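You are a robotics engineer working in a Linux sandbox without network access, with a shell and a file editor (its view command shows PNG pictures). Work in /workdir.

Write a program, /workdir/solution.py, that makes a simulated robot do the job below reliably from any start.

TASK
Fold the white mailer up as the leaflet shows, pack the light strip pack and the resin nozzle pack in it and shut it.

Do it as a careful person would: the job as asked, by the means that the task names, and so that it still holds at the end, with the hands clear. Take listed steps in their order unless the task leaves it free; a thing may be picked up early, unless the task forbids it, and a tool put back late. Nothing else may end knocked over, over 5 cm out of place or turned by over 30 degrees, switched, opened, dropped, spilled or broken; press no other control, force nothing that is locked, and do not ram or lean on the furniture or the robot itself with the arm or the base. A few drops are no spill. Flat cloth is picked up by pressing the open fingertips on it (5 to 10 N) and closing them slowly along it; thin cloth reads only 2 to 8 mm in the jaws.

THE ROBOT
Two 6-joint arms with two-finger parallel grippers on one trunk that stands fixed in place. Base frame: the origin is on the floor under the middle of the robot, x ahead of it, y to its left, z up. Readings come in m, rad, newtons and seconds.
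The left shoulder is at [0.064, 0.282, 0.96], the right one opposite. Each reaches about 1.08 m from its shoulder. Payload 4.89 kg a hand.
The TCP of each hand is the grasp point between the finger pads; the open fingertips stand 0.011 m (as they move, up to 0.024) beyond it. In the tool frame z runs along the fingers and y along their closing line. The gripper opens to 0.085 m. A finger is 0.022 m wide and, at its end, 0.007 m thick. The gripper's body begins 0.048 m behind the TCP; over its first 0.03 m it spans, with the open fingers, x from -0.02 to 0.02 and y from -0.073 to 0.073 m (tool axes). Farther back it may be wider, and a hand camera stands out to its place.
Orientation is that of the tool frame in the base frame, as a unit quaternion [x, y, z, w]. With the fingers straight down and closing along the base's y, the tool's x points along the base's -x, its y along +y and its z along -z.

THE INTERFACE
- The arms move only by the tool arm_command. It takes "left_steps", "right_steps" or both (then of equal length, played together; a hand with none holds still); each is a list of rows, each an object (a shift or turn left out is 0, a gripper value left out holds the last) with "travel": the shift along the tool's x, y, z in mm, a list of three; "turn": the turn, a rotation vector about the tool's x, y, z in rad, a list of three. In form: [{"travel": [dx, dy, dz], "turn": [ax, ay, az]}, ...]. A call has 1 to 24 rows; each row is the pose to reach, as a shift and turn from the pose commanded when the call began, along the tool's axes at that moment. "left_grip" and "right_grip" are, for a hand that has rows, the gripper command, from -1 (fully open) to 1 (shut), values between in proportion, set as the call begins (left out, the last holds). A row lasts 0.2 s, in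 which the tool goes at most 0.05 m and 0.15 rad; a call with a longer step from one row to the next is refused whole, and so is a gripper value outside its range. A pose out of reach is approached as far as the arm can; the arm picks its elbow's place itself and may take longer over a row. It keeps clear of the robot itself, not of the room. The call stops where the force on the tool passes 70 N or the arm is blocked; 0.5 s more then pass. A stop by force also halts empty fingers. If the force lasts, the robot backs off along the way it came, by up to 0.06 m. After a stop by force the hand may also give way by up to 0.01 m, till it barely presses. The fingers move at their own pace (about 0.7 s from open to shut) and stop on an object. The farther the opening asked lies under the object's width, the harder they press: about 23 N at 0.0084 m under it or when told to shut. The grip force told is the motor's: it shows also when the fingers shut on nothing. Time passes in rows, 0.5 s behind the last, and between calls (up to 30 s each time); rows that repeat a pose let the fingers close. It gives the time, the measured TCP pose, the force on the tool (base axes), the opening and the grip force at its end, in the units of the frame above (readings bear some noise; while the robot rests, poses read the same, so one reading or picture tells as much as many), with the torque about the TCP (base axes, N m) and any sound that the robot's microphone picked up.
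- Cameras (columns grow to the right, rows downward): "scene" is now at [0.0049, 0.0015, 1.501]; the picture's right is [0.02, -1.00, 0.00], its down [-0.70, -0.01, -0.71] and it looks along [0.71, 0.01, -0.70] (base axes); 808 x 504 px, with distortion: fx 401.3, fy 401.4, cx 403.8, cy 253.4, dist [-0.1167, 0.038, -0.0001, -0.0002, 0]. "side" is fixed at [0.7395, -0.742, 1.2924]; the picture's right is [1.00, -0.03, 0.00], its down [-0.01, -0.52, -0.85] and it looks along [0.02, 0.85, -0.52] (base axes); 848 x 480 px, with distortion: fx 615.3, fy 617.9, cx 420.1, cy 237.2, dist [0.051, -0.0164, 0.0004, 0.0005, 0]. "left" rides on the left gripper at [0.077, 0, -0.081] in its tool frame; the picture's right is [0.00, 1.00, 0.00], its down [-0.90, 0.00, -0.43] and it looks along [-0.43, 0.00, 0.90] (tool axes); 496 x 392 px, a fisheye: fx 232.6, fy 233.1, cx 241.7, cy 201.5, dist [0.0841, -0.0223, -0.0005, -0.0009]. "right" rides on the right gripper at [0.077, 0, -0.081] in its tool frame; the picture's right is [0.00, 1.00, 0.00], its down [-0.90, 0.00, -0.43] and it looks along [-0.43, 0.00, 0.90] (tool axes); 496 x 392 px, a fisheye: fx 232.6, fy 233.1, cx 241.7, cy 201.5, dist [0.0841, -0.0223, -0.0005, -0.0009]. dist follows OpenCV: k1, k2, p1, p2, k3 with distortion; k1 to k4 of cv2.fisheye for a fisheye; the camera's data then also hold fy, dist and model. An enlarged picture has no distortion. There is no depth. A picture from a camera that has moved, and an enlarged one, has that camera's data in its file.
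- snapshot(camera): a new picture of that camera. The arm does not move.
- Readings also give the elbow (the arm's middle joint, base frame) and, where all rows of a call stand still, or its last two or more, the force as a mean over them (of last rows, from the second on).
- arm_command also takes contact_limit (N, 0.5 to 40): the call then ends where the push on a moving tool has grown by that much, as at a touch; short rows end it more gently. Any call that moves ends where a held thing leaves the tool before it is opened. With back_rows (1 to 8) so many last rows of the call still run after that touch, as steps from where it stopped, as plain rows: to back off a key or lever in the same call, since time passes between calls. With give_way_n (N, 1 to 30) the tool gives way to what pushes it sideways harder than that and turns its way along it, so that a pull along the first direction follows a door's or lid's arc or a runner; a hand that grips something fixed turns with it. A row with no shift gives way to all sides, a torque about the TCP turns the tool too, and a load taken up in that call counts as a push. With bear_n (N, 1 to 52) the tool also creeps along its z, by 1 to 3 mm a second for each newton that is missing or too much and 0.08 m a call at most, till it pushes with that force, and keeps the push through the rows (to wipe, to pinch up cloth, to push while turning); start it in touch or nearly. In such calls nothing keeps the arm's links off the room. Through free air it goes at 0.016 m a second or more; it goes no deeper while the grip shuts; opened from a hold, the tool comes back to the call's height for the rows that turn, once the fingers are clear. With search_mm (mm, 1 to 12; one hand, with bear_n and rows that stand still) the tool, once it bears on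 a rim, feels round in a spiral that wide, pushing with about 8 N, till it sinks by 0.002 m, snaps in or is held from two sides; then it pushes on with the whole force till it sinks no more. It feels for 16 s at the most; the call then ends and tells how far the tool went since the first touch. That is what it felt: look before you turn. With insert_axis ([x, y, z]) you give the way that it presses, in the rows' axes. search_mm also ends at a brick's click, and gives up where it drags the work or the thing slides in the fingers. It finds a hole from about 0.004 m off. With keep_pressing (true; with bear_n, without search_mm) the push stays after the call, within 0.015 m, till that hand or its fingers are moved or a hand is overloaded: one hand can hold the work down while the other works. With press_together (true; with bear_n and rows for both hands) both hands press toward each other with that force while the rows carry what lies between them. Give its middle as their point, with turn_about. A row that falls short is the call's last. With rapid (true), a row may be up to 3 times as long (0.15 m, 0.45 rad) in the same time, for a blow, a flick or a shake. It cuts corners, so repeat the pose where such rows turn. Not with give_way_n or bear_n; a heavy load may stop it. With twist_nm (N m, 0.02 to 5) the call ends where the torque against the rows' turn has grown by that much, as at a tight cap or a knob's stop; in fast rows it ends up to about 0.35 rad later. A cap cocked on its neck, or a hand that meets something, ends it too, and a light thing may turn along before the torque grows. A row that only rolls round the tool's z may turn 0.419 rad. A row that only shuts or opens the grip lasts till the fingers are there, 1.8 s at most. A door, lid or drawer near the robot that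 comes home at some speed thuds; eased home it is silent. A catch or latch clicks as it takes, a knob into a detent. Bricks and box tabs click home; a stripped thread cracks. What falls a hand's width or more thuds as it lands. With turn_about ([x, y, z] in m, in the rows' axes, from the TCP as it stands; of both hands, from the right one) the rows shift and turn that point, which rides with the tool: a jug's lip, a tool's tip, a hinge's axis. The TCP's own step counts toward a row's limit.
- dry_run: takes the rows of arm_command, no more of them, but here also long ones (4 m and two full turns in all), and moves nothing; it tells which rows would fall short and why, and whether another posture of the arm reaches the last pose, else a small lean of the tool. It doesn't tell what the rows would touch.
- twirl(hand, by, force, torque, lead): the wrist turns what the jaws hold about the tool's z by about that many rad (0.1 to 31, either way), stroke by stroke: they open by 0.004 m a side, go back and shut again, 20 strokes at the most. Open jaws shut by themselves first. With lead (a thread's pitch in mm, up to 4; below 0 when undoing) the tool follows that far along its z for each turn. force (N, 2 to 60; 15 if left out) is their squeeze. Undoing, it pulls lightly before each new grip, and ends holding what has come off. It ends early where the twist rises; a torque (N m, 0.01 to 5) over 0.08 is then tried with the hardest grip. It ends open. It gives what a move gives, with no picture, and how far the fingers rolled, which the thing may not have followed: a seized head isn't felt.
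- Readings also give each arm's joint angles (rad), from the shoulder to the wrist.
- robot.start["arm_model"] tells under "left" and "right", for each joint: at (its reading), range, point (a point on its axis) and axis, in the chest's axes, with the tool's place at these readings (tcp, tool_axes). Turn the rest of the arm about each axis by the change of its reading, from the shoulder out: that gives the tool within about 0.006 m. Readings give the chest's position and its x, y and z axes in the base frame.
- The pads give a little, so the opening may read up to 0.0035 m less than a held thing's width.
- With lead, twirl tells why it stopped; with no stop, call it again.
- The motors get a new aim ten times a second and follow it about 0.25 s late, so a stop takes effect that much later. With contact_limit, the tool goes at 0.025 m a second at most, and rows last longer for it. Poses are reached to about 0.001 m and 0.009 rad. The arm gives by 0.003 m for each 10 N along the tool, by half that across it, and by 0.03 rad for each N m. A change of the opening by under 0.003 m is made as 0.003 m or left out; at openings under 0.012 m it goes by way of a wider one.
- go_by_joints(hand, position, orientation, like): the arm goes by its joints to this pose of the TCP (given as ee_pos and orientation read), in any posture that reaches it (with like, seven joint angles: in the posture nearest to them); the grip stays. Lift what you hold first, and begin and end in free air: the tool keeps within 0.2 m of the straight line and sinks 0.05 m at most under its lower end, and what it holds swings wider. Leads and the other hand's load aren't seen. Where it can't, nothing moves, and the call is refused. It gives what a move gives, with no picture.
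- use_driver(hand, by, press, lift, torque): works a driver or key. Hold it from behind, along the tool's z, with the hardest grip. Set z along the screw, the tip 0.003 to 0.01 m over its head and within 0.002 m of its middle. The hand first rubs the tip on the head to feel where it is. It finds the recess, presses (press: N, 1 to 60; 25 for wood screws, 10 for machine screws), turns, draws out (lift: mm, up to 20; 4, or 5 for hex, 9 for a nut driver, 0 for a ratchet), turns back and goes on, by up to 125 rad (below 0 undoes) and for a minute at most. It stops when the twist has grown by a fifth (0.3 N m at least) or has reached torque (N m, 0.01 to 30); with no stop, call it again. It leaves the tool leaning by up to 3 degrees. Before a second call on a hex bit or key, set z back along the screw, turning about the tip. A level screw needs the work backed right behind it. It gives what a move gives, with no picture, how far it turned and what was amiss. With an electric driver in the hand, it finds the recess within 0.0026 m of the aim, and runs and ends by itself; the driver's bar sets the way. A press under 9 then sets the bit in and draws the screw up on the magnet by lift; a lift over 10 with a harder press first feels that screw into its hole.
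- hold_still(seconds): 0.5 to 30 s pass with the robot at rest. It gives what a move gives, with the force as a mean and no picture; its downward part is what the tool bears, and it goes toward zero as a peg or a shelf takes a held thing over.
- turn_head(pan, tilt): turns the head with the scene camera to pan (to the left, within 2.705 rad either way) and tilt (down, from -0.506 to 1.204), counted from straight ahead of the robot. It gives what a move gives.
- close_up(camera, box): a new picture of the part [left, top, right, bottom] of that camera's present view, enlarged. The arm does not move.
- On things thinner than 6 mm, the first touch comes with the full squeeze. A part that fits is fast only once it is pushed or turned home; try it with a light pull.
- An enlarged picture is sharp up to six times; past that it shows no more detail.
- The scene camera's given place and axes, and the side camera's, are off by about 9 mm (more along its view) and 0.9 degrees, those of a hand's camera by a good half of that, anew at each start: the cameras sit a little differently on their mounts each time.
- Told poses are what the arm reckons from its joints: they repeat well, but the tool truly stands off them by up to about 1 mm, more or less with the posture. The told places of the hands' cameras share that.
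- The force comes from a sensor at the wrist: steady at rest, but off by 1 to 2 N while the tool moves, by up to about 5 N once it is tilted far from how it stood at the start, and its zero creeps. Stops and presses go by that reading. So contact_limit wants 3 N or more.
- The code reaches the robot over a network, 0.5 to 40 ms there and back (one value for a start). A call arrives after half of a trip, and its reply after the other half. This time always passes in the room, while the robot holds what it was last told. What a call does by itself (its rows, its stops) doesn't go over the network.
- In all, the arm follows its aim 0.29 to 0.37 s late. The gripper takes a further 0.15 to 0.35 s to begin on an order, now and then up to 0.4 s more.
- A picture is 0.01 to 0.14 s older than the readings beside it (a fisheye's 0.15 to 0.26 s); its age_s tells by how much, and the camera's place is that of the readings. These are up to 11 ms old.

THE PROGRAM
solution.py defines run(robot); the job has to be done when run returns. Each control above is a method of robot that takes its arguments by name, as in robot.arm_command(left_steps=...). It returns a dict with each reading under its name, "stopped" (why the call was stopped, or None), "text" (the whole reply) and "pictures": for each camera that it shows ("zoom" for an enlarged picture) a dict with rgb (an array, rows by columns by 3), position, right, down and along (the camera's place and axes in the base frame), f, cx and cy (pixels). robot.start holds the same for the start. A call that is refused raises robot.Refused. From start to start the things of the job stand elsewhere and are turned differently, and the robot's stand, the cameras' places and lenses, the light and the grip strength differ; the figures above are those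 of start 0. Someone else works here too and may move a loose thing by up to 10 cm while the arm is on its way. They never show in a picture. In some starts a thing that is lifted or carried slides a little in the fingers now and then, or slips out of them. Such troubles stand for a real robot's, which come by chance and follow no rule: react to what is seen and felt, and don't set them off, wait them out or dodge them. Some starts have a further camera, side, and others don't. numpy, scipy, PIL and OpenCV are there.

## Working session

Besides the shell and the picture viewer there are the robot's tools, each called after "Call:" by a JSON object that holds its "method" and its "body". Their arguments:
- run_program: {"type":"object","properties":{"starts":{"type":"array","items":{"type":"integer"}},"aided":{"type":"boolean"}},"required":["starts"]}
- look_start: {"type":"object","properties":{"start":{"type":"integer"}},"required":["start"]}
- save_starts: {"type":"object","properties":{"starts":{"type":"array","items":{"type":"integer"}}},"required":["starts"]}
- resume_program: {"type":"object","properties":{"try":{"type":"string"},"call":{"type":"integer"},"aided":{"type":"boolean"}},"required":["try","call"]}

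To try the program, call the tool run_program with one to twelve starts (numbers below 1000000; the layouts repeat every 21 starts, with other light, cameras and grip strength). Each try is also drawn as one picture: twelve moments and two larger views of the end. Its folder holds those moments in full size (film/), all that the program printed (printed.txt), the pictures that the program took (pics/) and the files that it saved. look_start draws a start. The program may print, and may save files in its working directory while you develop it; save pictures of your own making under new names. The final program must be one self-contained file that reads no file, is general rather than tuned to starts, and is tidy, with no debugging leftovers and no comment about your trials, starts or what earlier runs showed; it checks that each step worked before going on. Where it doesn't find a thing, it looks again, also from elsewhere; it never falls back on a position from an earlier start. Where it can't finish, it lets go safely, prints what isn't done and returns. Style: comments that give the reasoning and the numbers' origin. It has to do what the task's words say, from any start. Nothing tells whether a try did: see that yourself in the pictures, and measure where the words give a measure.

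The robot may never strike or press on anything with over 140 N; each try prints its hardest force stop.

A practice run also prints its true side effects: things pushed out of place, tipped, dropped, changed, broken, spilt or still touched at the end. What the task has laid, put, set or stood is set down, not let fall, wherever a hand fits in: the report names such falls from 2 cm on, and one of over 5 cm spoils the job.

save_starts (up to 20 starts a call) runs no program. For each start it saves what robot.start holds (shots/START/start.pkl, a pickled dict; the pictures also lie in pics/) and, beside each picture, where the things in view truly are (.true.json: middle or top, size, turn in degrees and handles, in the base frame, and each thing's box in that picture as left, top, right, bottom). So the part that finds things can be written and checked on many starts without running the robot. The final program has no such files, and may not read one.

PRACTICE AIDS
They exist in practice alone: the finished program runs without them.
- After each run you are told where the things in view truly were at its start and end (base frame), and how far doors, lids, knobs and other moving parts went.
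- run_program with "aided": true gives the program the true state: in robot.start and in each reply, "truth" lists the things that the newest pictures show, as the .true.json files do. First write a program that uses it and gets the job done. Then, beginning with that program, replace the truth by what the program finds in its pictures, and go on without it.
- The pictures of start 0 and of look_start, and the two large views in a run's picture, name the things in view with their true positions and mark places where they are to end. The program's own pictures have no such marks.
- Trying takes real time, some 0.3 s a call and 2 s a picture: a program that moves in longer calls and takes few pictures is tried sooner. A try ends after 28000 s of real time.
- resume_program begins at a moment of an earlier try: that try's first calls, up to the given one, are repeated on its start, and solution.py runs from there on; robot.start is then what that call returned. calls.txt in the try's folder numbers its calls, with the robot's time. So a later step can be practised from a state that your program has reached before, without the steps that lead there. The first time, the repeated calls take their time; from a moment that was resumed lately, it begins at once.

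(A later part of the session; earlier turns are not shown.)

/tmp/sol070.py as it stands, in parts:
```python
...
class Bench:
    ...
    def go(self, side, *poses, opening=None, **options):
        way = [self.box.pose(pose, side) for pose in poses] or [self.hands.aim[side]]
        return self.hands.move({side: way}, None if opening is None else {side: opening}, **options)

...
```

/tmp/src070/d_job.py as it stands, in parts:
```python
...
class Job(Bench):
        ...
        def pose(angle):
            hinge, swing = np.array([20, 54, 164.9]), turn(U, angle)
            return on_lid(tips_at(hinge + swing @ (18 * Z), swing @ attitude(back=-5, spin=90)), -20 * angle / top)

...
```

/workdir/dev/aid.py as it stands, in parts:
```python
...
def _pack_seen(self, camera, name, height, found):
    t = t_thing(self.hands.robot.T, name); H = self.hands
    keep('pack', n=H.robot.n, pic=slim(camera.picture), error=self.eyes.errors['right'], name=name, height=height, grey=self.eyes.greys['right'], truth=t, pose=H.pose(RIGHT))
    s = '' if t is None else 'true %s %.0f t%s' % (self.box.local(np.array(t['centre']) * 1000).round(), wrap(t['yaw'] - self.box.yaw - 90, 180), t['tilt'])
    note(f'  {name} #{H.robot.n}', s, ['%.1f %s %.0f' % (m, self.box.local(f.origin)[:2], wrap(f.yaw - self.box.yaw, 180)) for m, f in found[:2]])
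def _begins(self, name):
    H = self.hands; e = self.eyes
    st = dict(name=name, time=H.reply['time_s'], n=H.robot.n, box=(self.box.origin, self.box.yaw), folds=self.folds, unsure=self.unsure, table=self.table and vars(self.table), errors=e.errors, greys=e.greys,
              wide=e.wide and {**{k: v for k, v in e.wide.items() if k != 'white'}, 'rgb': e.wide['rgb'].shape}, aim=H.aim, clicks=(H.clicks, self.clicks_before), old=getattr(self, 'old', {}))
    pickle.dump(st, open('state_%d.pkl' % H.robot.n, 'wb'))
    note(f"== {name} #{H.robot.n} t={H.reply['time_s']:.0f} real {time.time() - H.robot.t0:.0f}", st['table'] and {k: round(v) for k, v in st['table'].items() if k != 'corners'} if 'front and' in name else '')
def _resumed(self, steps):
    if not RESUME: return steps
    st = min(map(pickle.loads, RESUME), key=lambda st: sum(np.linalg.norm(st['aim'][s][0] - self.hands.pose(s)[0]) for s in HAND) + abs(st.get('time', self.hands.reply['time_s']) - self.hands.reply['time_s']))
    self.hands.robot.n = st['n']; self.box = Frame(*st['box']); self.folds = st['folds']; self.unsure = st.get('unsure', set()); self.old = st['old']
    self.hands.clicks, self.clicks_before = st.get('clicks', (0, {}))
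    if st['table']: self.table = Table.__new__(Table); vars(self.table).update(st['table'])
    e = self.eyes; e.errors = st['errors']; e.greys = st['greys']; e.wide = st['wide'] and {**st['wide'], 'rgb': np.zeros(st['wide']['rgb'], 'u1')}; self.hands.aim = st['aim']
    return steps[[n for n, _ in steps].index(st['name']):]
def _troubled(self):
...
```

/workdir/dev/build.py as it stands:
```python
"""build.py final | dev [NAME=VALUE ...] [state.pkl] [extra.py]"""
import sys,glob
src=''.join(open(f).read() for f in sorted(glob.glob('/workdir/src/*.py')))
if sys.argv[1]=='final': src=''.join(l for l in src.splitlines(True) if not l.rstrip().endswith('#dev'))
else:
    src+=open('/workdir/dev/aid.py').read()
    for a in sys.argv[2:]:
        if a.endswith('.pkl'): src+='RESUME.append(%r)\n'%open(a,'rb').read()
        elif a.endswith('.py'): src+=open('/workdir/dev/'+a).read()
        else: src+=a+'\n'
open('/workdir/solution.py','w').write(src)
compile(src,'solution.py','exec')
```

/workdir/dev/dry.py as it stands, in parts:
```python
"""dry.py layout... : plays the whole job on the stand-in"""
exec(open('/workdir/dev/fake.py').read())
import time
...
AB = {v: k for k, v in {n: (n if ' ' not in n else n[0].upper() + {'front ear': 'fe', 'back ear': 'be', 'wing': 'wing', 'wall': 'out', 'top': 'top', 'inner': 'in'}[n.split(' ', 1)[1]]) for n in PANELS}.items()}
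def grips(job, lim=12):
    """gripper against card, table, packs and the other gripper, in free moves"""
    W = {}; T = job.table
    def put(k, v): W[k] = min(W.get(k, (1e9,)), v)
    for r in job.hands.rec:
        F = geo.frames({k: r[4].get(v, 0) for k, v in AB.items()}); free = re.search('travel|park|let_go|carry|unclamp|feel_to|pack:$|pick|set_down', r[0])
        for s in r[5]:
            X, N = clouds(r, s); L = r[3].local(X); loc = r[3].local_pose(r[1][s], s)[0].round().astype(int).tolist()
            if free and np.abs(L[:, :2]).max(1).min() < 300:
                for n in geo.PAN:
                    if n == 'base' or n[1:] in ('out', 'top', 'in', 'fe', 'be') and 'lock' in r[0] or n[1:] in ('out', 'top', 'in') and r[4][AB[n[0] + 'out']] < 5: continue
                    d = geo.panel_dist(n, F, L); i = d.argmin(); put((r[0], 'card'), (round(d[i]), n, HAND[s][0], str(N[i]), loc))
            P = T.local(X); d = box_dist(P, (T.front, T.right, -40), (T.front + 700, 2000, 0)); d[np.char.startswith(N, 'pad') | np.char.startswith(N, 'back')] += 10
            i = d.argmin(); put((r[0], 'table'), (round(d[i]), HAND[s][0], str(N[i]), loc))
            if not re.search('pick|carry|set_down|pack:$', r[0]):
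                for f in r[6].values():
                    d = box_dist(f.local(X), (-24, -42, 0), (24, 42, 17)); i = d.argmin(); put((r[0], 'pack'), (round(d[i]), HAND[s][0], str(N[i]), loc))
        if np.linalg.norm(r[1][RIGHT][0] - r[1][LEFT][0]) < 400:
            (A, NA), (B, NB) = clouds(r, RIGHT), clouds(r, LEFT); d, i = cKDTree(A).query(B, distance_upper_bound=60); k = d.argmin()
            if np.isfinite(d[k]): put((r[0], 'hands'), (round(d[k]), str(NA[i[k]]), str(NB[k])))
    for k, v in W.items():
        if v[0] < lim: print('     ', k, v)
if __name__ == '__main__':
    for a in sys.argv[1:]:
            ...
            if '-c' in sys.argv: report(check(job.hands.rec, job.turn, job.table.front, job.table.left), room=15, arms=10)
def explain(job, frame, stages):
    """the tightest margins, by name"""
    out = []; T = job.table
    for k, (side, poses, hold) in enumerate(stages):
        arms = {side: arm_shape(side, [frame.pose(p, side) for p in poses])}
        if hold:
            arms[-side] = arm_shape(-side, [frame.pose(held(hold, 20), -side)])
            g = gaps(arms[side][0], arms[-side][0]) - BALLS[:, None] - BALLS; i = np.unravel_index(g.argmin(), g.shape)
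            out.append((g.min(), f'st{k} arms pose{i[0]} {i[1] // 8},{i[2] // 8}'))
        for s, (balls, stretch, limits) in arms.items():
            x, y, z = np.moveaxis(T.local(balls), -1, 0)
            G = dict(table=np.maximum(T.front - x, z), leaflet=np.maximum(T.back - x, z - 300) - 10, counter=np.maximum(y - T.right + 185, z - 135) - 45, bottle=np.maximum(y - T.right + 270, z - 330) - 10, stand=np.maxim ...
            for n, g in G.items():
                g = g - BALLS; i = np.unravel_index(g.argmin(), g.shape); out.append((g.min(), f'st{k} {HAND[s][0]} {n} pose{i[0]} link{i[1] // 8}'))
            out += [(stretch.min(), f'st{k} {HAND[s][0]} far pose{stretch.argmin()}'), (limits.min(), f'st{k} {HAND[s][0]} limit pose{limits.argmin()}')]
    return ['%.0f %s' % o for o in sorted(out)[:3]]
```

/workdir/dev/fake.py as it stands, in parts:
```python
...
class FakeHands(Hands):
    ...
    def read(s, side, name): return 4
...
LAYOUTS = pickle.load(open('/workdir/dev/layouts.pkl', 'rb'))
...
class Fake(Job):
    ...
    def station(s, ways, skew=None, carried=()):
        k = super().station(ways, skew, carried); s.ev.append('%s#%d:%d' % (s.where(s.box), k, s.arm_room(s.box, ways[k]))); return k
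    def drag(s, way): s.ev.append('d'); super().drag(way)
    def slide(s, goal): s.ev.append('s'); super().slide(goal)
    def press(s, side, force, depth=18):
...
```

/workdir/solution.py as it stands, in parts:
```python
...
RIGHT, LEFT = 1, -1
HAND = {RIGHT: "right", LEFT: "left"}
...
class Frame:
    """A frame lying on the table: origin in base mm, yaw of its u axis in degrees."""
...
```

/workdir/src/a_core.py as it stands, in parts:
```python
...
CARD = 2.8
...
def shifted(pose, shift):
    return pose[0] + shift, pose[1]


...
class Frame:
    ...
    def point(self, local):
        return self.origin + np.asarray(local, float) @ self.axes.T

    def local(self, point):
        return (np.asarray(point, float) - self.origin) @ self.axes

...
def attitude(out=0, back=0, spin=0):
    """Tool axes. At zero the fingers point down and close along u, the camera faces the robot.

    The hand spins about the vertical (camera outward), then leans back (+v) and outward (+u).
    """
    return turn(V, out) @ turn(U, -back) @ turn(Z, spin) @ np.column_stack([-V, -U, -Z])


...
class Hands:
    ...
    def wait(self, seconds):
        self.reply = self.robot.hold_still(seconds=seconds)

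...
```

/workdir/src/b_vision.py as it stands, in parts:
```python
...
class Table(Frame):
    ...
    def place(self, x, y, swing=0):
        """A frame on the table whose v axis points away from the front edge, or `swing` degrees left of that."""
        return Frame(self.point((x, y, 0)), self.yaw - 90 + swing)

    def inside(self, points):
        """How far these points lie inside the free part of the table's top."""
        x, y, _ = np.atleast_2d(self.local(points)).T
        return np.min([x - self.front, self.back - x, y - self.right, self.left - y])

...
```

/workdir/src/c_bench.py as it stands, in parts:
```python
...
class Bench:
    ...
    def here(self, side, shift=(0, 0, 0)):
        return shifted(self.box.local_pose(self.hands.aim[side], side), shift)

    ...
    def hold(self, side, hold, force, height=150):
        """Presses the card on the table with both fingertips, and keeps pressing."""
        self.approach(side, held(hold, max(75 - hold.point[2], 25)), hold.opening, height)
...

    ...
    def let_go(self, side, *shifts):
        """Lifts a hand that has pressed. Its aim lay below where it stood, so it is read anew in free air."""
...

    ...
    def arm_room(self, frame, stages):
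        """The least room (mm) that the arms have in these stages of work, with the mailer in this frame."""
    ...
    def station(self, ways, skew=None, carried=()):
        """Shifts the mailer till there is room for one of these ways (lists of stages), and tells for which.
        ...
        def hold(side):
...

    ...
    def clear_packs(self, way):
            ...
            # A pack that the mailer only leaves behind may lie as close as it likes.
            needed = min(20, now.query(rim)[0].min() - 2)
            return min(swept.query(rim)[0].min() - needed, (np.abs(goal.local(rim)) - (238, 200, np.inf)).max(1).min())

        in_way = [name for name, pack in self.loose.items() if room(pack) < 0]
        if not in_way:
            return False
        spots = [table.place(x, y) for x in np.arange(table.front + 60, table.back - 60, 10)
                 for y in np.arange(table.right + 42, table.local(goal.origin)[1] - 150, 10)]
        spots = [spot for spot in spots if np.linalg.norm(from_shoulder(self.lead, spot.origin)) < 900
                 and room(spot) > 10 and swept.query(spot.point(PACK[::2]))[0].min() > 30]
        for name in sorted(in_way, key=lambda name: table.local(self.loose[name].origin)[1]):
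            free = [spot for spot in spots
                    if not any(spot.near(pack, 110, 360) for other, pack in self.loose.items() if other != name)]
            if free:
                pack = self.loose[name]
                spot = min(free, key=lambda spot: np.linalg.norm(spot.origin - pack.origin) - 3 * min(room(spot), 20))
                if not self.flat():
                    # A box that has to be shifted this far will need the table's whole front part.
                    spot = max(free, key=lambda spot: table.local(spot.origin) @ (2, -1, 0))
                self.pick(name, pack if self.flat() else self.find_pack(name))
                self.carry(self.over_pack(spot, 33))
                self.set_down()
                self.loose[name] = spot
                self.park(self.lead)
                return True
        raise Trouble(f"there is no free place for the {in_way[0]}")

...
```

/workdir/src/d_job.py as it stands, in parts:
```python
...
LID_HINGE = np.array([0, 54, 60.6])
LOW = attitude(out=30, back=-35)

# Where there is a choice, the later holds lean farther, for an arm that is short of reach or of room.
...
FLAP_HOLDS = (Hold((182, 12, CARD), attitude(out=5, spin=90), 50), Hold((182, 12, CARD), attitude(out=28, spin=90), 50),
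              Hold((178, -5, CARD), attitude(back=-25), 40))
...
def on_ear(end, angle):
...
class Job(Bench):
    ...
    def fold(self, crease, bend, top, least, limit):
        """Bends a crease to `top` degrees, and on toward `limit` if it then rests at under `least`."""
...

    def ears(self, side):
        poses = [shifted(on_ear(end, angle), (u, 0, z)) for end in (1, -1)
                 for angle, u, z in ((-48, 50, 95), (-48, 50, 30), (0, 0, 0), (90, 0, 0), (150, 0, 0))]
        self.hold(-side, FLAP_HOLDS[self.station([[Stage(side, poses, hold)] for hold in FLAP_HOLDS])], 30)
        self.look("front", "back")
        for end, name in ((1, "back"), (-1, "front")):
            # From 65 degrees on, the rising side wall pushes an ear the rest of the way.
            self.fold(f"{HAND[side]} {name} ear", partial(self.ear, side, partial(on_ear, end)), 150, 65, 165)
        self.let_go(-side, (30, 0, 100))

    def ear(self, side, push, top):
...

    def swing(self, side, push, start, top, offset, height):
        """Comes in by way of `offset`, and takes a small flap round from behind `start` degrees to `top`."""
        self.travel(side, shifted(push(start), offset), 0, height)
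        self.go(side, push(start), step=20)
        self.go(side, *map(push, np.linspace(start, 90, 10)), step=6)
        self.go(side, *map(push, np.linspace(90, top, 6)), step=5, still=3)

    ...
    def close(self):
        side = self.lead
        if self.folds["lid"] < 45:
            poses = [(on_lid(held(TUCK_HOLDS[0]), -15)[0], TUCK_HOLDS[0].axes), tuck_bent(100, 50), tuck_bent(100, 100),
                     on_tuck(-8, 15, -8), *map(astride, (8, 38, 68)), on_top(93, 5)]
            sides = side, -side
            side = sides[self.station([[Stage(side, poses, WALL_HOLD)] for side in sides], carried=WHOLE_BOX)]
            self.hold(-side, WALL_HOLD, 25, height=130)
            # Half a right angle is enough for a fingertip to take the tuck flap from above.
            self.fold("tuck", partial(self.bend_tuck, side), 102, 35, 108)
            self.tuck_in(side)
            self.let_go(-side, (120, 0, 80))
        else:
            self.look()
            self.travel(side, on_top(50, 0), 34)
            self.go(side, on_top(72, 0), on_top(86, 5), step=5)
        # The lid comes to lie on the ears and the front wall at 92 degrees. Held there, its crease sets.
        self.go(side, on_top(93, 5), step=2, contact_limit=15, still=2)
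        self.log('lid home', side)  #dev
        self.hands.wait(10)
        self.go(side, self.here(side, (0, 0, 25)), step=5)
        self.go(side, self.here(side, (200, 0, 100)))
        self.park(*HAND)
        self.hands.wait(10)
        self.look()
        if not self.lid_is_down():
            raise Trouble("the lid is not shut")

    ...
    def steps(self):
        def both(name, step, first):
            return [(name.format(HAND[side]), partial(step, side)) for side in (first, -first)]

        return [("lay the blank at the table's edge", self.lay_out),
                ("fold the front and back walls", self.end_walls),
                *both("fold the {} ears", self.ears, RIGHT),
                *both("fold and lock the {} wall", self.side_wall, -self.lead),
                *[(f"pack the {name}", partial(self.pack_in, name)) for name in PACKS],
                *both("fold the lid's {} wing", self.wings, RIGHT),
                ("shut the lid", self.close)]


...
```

```bash
cd /workdir; python3 - <<'EOF'
p='/workdir/src/c_bench.py'; s=open(p).read()
s=s.replace("for y in np.arange(table.right + 42, table.local(goal.origin)[1] - 150, 10)]","for y in np.arange(table.right + 42, table.left - 388, 10)]")
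s=s.replace("spot = max(free, key=lambda spot: table.local(spot.origin) @ (2, -1, 0))","spot = max(free, key=lambda spot: (min(table.local(spot.origin)[0], table.back - 110), -spot.origin @ table.axes[:, 1]))")
open(p,'w').write(s)
p='/workdir/dev/fake.py'; s=open(p).read()
s=s.replace("s.arm_room(s.box, ways[k]))); return k","s.arm_room(s.box, ways[k])))\n        if '-x' in sys.argv: print(s.step, s.ev[-1], explain(s, s.box, ways[k]))\n        return k")
open(p,'w').write(s)
p='/workdir/dev/dry.py'; s=open(p).read()
i=s.index('def explain'); ex=s[i:]; s=s[:i]; s=s.replace("if __name__ == '__main__':",ex+"if __name__ == '__main__':")
s=s.replace("def grips(job, lim=12)","def grips(job, lim=8)").replace("if v[0] < lim: print","if v[0] < lim and not (k[1] == 'card' and re.search('wall:.*(hold|let_go|unclamp)|set_down|wing:let_go|lid:.*hold|crease_back/let_go', k[0]) and v[0] > -2 and np.abs(v[-1][:2]).max() < 101) and not (k[1] == 'pack' and 'clear_packs' in k[0]): print")
open(p,'w').write(s)
EOF
python3 dev/dry.py 20 -c -g -x
```

```text
ltbat table's edge (22,98,0)#2:42 ['42 st0 r stand pose0 link4', '42 st1 r stand pose0 link4', '43 st1 r far pose3']
ftfa back walls (22,98,0)#2:42 ['42 st0 r stand pose0 link4', '42 st1 r stand pose0 link4', '43 st1 r far pose3']
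ft right ears (22,98,-30)#0:13 ['13 st0 r counter pose1 link3', '21 st0 r far pose9', '46 st0 arms pose6 5,0']
ft left ears (122,39,-15)#2:20 ['21 st0 r far pose0', '26 st0 l limit pose6', '44 st0 l leaflet pose0 link5']
falt right wall (22,98,0)#0:27 ['28 st0 l limit pose0', '40 st0 r table pose1 link5', '50 st0 r counter pose4 link3']
falt right wall (62,53,-30)#0:21 ['22 st1 l limit pose0', '24 st1 arms pose0 0,5', '25 st0 r far pose6']
falt left wall (22,-231,0)#1:20 ['20 st0 l limit pose4', '29 st0 r counter pose0 link3', '34 st0 l stand pose0 link4']
falt left wall (82,-66,-45)#1:20 ['21 st1 r far pose2', '43 st0 l table pose1 link5', '45 st0 r counter pose0 link3']
ptl strip pack (62,99,0)#0:34 ['35 st0 l limit pose4', '77 st0 l table pose3 link5', '112 st0 l stand pose0 link0']
ptr nozzle pack (62,99,0)#0:34 ['35 st0 l limit pose4', '77 st0 l table pose3 link5', '112 st0 l stand pose0 link0']
ftl right wing (22,114,-30)#0:20 ['20 st0 r far pose0', '25 st0 r counter pose1 link3', '49 st0 arms pose3 5,0']
ftl left wing (22,-96,-30)#1:20 ['20 st0 r far pose0', '46 st0 l limit pose3', '63 st0 l stand pose3 link4']
s the lid (102,-171,-30)#0:22 ['22 st0 l limit pose2', '23 st0 l table pose2 link4', '34 st0 r far pose0']
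20 640 337 d d (22,98,0)#2:42 | (22,98,0)#2:42 | s (22,98,-30)#0:13 | R(372,-300,0) s (122,39,-15)#2:20 | s (22,98,0)#0:27 s (62,53,-30)#0:21 | L(402,-190,0) s (22,-231,0)#1:20 s (82,-66,-45)#1:20 | s (62,99,0)#0:34 | (62,99,0)#0:34 | s (22,114,-30)#0:20 | s (22,-96,-30)#1:20 | s (102,-171,-30)#0:22 | 14s
      ('falt left wall:raise_side/station/shift', 'pack') (-1, 'l', 'pad-', [-295, 169, 30])
   ft right ears:ear/swing arms (3, 'w3', 'upper', [109, -97, 33], [184, 12, 25])
   falt right wall:lock/square_walls/unclamp arms (3, 'w3', 'w2', [85, 3, 26], [86, -5, 83])
   s the lid:let_go room (13, 'r', 'bottle', 'w1', [220, -3, 191])
```

```bash
cd /workdir; python3 - <<'EOF'
p='/workdir/src/d_job.py'; s=open(p).read()
s=s.replace("((-48, 50, 95), (-48, 50, 30), (0, 0, 0), (90, 0, 0), (150, 0, 0))]","((-48, 50, 95), (-48, 50, 30), (-48, 0, 0), (45, 0, 0), (150, 0, 0))]")
open(p,'w').write(s)
p='/workdir/dev/aid.py'; s=open(p).read()
s=s.replace("error=self.eyes.errors['right'], name=name, height=height, grey=self.eyes.greys['right'], truth=t, pose=H.pose(RIGHT))","error=self.eyes.errors[HAND[self.lead]], name=name, height=height, grey=self.eyes.greys[HAND[self.lead]], truth=t, pose=H.pose(self.lead))")
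s=s.replace("old=getattr(self, 'old', {}))\n    pickle","old=getattr(self, 'old', {}),\n              turn=self.turn, lead=self.lead, loose={k: (f.origin, f.yaw) for k, f in self.loose.items()})\n    pickle")
s=s.replace("{k: round(v) for k, v in st['table'].items() if k != 'corners'}","{k: round(float(v), 1) for k, v in st['table'].items() if np.ndim(v) == 0}")
s=s.replace("    e = self.eyes; e.errors = st['errors']","    self.turn, self.lead, self.loose = st['turn'], st['lead'], {k: Frame(*f) for k, f in st['loose'].items()}\n    e = self.eyes; e.errors = st['errors']")
s=s.replace("    return steps[[n for n, _ in steps].index(st['name']):]","    steps = self.steps()\n    return steps[[n for n, _ in steps].index(st['name']):]")
open(p,'w').write(s)
EOF
python3 dev/dry.py 20 -c -x | cut -c1-200; python3 dev/build.py dev MAX_TROUBLES=2; python3 -m pyflakes solution.py 2>/dev/null | head
```

```text
ltbat table's edge (22,98,0)#2:42 ['42 st0 r stand pose0 link4', '42 st1 r stand pose0 link4', '43 st1 r far pose3']
ftfa back walls (22,98,0)#2:42 ['42 st0 r stand pose0 link4', '42 st1 r stand pose0 link4', '43 st1 r far pose3']
ft right ears (22,98,-30)#0:0 ['1 st0 r far pose2', '10 st0 arms pose7 5,0', '13 st0 r counter pose1 link3']
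ft left ears (122,-35,-15)#2:23 ['23 st0 l limit pose7', '37 st0 r far pose0', '44 st0 l leaflet pose0 link5']
falt right wall (22,98,0)#0:27 ['28 st0 l limit pose0', '40 st0 r table pose1 link5', '50 st0 r counter pose4 link3']
falt right wall (62,53,-30)#0:21 ['22 st1 l limit pose0', '24 st1 arms pose0 0,5', '25 st0 r far pose6']
falt left wall (22,-231,0)#1:20 ['20 st0 l limit pose4', '29 st0 r counter pose0 link3', '34 st0 l stand pose0 link4']
falt left wall (82,-66,-45)#1:20 ['21 st1 r far pose2', '43 st0 l table pose1 link5', '45 st0 r counter pose0 link3']
ptl strip pack (62,99,0)#0:34 ['35 st0 l limit pose4', '77 st0 l table pose3 link5', '112 st0 l stand pose0 link0']
ptr nozzle pack (62,99,0)#0:34 ['35 st0 l limit pose4', '77 st0 l table pose3 link5', '112 st0 l stand pose0 link0']
ftl right wing (22,114,-30)#0:20 ['20 st0 r far pose0', '25 st0 r counter pose1 link3', '49 st0 arms pose3 5,0']
ftl left wing (22,-96,-30)#1:20 ['20 st0 r far pose0', '46 st0 l limit pose3', '63 st0 l stand pose3 link4']
s the lid (102,-171,-30)#0:22 ['22 st0 l limit pose2', '23 st0 l table pose2 link4', '34 st0 r far pose0']
20 640 337 d d (22,98,0)#2:42 | (22,98,0)#2:42 | s (22,98,-30)#0:0 | L(372,-300,0) R(402,-190,0) s (122,-35,-15)#2:23 | s (22,98,0)#0:27 s (62,53,-30)#0:21 | s (22,-231,0)#1:20 s (82,-66,-45)#1:20 | s
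   ft right ears:ear/swing arms (3, 'w3', 'upper', [109, -97, 33], [184, 12, 25])
   falt right wall:lock/square_walls/unclamp arms (3, 'w3', 'w2', [85, 3, 26], [86, -5, 83])
   s the lid:let_go room (5, 'r', 'bottle', 'w1', [190, -3, 171])
   s the lid: room (13, 'r', 'bottle', 'w1', [220, -3, 191])
```

```bash
cd /workdir; cat > /tmp/a1.py <<'EOF'
__name__='x'
exec(open('/workdir/dev/dry.py').read())
job=Fake(LAYOUTS[20]); T=job.table
def ears(ends): return [shifted(on_ear(end, angle), (u, 0, z)) for end in ends for angle, u, z in ((-48, 50, 95), (-48, 50, 30), (-48, 0, 0), (45, 0, 0), (150, 0, 0))]
holds=list(FLAP_HOLDS)+[Hold((182,12,CARD),attitude(out=5,back=25,spin=90),50),Hold((182,20,CARD),attitude(out=15,back=20,spin=30),40),Hold((182,20,CARD),attitude(out=-15,back=15,spin=90),40)]
for ends in ((1,-1),(1,),(-1,)):
  for k,h in enumerate(holds):
    res=[]
    for x in range(22,123,20):
      for y in range(-50,150,15):
        for w in range(-75,1,5):
          f=T.place(T.front+x,y,w)
          if T.inside(f.point([(-h.point[0],h.point[1],0)]))<14 or T.local(f.point([(-213,55,0),(-213,-55,0)]))[:,1].max()>T.left-4: continue
          res.append((job.arm_room(f,[Stage(RIGHT,ears(ends),h)]),x,y,w))
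    res.sort(reverse=True); r=res[0]
    print(ends,k,[(round(r[0]),*r[1:]) for r in res[:2]],sum(r[0]>10 for r in res),explain(job,T.place(T.front+r[1],r[2],r[3]),[Stage(RIGHT,ears(ends),h)]))
EOF
python3 /tmp/a1.py
```

```text
(1, -1) 0 [(5, 42, 85, -35), (2, 22, 85, -35)] 0 ['5 st0 r counter pose1 link3', '8 st0 r far pose2', '8 st0 arms pose7 5,0']
(1, -1) 1 [(5, 22, 85, -35), (5, 42, 85, -35)] 0 ['5 st0 r counter pose1 link3', '7 st0 arms pose7 5,0', '28 st0 r far pose2']
(1, -1) 2 [(5, 22, 85, -35), (5, 42, 85, -35)] 0 ['5 st0 r counter pose1 link3', '9 st0 arms pose7 5,0', '28 st0 r far pose2']
(1, -1) 3 [(2, 42, 85, -35), (1, 22, 85, -30)] 0 ['2 st0 arms pose7 5,0', '5 st0 r counter pose1 link3', '8 st0 r far pose2']
(1, -1) 4 [(5, 42, 85, -35), (1, 22, 85, -30)] 0 ['5 st0 arms pose7 5,0', '5 st0 r counter pose1 link3', '8 st0 r far pose2']
(1, -1) 5 [(5, 42, 85, -35), (1, 22, 85, -30)] 0 ['5 st0 r counter pose1 link3', '6 st0 arms pose7 5,0', '8 st0 r far pose2']
(1,) 0 [(45, 22, 10, -75), (44, 42, 10, -75)] 128 ['45 st0 l limit pose0', '49 st0 arms pose4 5,0', '51 st0 r counter pose0 link3']
(1,) 1 [(38, 22, 115, -40), (35, 42, 40, -65)] 117 ['38 st0 arms pose4 3,0', '38 st0 r counter pose0 link3', '41 st0 r far pose4']
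(1,) 2 [(49, 42, 10, -75), (43, 42, 25, -70)] 121 ['49 st0 arms pose4 5,0', '51 st0 r far pose4', '51 st0 r counter pose0 link3']
(1,) 3 [(50, 42, 10, -75), (44, 42, 25, -75)] 140 ['50 st0 arms pose4 5,0', '51 st0 r far pose4', '51 st0 r counter pose0 link3']
(1,) 4 [(40, 42, 10, -75), (40, 42, 25, -70)] 134 ['40 st0 arms pose4 5,0', '51 st0 r far pose4', '51 st0 r counter pose0 link3']
(1,) 5 [(55, 22, 25, -75), (53, 22, 40, -70)] 141 ['55 st0 arms pose4 5,0', '63 st0 r far pose4', '64 st0 r counter pose0 link3']
(-1,) 0 [(74, 22, -35, -40), (74, 22, -50, -40)] 187 ['74 st0 r table pose4 link5', '76 st0 r far pose4', '91 st0 arms pose2 5,0']
(-1,) 1 [(74, 22, -35, -40), (74, 22, -50, -40)] 188 ['74 st0 r table pose4 link5', '76 st0 r far pose4', '79 st0 l table pose0 link5']
(-1,) 2 [(74, 22, -50, -45), (72, 22, -35, -45)] 175 ['74 st0 r table pose4 link5', '83 st0 l table pose0 link5', '84 st0 l limit pose0']
(-1,) 3 [(74, 22, -35, -40), (74, 22, -50, -40)] 171 ['74 st0 r table pose4 link5', '76 st0 r far pose4', '81 st0 l table pose0 link5']
(-1,) 4 [(74, 22, -35, -40), (74, 22, -50, -40)] 172 ['74 st0 r table pose4 link5', '76 st0 r far pose4', '83 st0 l table pose0 link5']
(-1,) 5 [(74, 22, -35, -40), (74, 22, -50, -40)] 173 ['74 st0 r table pose4 link5', '76 st0 r far pose4', '86 st0 l table pose0 link5']
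```

```bash
cd /workdir; python3 - <<'EOF'
p='/workdir/src/d_job.py'; s=open(p).read()
old=s[s.index('    def ears(self, side):'):s.index('    def swing(')]
new='''    def ear(self, side, end):
        def bend(top):
            # Overbending the wall leaves its ears up to 25 degrees bent back; the fingers come down behind that.
            self.swing(side, push, -48, top, (50, 0, 30), 130)
            self.hands.wait(5)
            self.go(side, *map(push, np.linspace(top, 60, 8)), step=8)
            self.go(side, self.here(side, (60, 0, 50)))

        push = partial(on_ear, ENDS[end])
        poses = [shifted(push(-48), (50, 0, 95)), shifted(push(-48), (50, 0, 30)), *map(push, (-48, 45, 150))]
        self.hold(-side, FLAP_HOLDS[self.station([[Stage(side, poses, hold)] for hold in FLAP_HOLDS])], 30)
        # From 65 degrees on, the rising side wall pushes an ear the rest of the way.
        self.fold(f"{HAND[side]} {end} ear", bend, 150, 65, 165)
        self.let_go(-side, (30, 0, 100))

'''
s=s.replace(old,new)
s=s.replace("LOW = attitude(out=30, back=-35)\n","ENDS = {\"back\": 1, \"front\": -1}\nLOW = attitude(out=30, back=-35)\n")
s=s.replace('''                *both("fold the {} ears", self.ears, RIGHT),
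''','''                *[(f"fold the {HAND[side]} {end} ear", partial(self.ear, side, end)) for side in HAND for end in ENDS],
''')
s=s.replace("self.let_go(-side, (120, 0, 80))","self.let_go(-side, (50, 0, 60))")
s=s.replace("self.go(side, self.here(side, (200, 0, 100)))","self.go(side, self.here(side, (0, 0, 80)))")
open(p,'w').write(s)
EOF
for n in 0 11 20; do python3 dev/dry.py $n -c -g > /tmp/o$n.txt & done; wait; cat /tmp/o{0,11,20}.txt;  python3 dev/build.py dev MAX_TROUBLES=2
```

```text
0 590 287 L(162,-260,0) d d (22,49,0)#0:20 | (22,49,0)#0:20 | (22,49,0)#0:36 | (22,49,0)#0:73 | (22,49,0)#0:49 | (22,49,0)#0:73 | (22,49,0)#0:39 (22,49,0)#0:43 | (22,49,0)#0:39 s (22,94,0)#0:29 | s (62,49,0)#0:77 | (62,49,0)#0:77 | (62,49,0)#0:47 | (62,49,0)#0:86 | (62,49,0)#0:43 | 1s
11 690 287 L(92,-280,0) d d d (22,49,0)#3:11 | (22,49,0)#3:11 | (22,49,0)#0:36 | (22,49,0)#0:73 | (22,49,0)#0:49 | (22,49,0)#0:73 | (22,49,0)#0:39 (22,49,0)#0:43 | (22,49,0)#0:39 s (22,94,0)#0:29 | s (62,49,0)#0:77 | (62,49,0)#0:77 | (62,49,0)#0:48 | (62,49,0)#0:32 | (62,49,0)#1:43 | 2s
20 640 337 d d (22,98,0)#2:42 | (22,98,0)#2:42 | s (22,98,-45)#0:32 | s (22,83,-30)#0:23 | s (62,53,0)#2:20 | s (102,99,-30)#1:44 | s (22,98,0)#0:27 s (62,53,-30)#0:21 | L(372,-300,0) R(402,-190,0) s (22,-231,0)#1:20 s (82,-66,-45)#1:20 | s (62,99,0)#0:34 | (62,99,0)#0:34 | s (22,114,-30)#0:20 | s (22,-96,-30)#1:20 | s (102,-171,-30)#0:22 | 17s
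      ('falt left wall:raise_side/station/shift', 'pack') (-1, 'l', 'pad-', [-295, 169, 30])
   falt right wall:lock/square_walls/unclamp arms (3, 'w3', 'w2', [85, 3, 26], [86, -5, 83])
```

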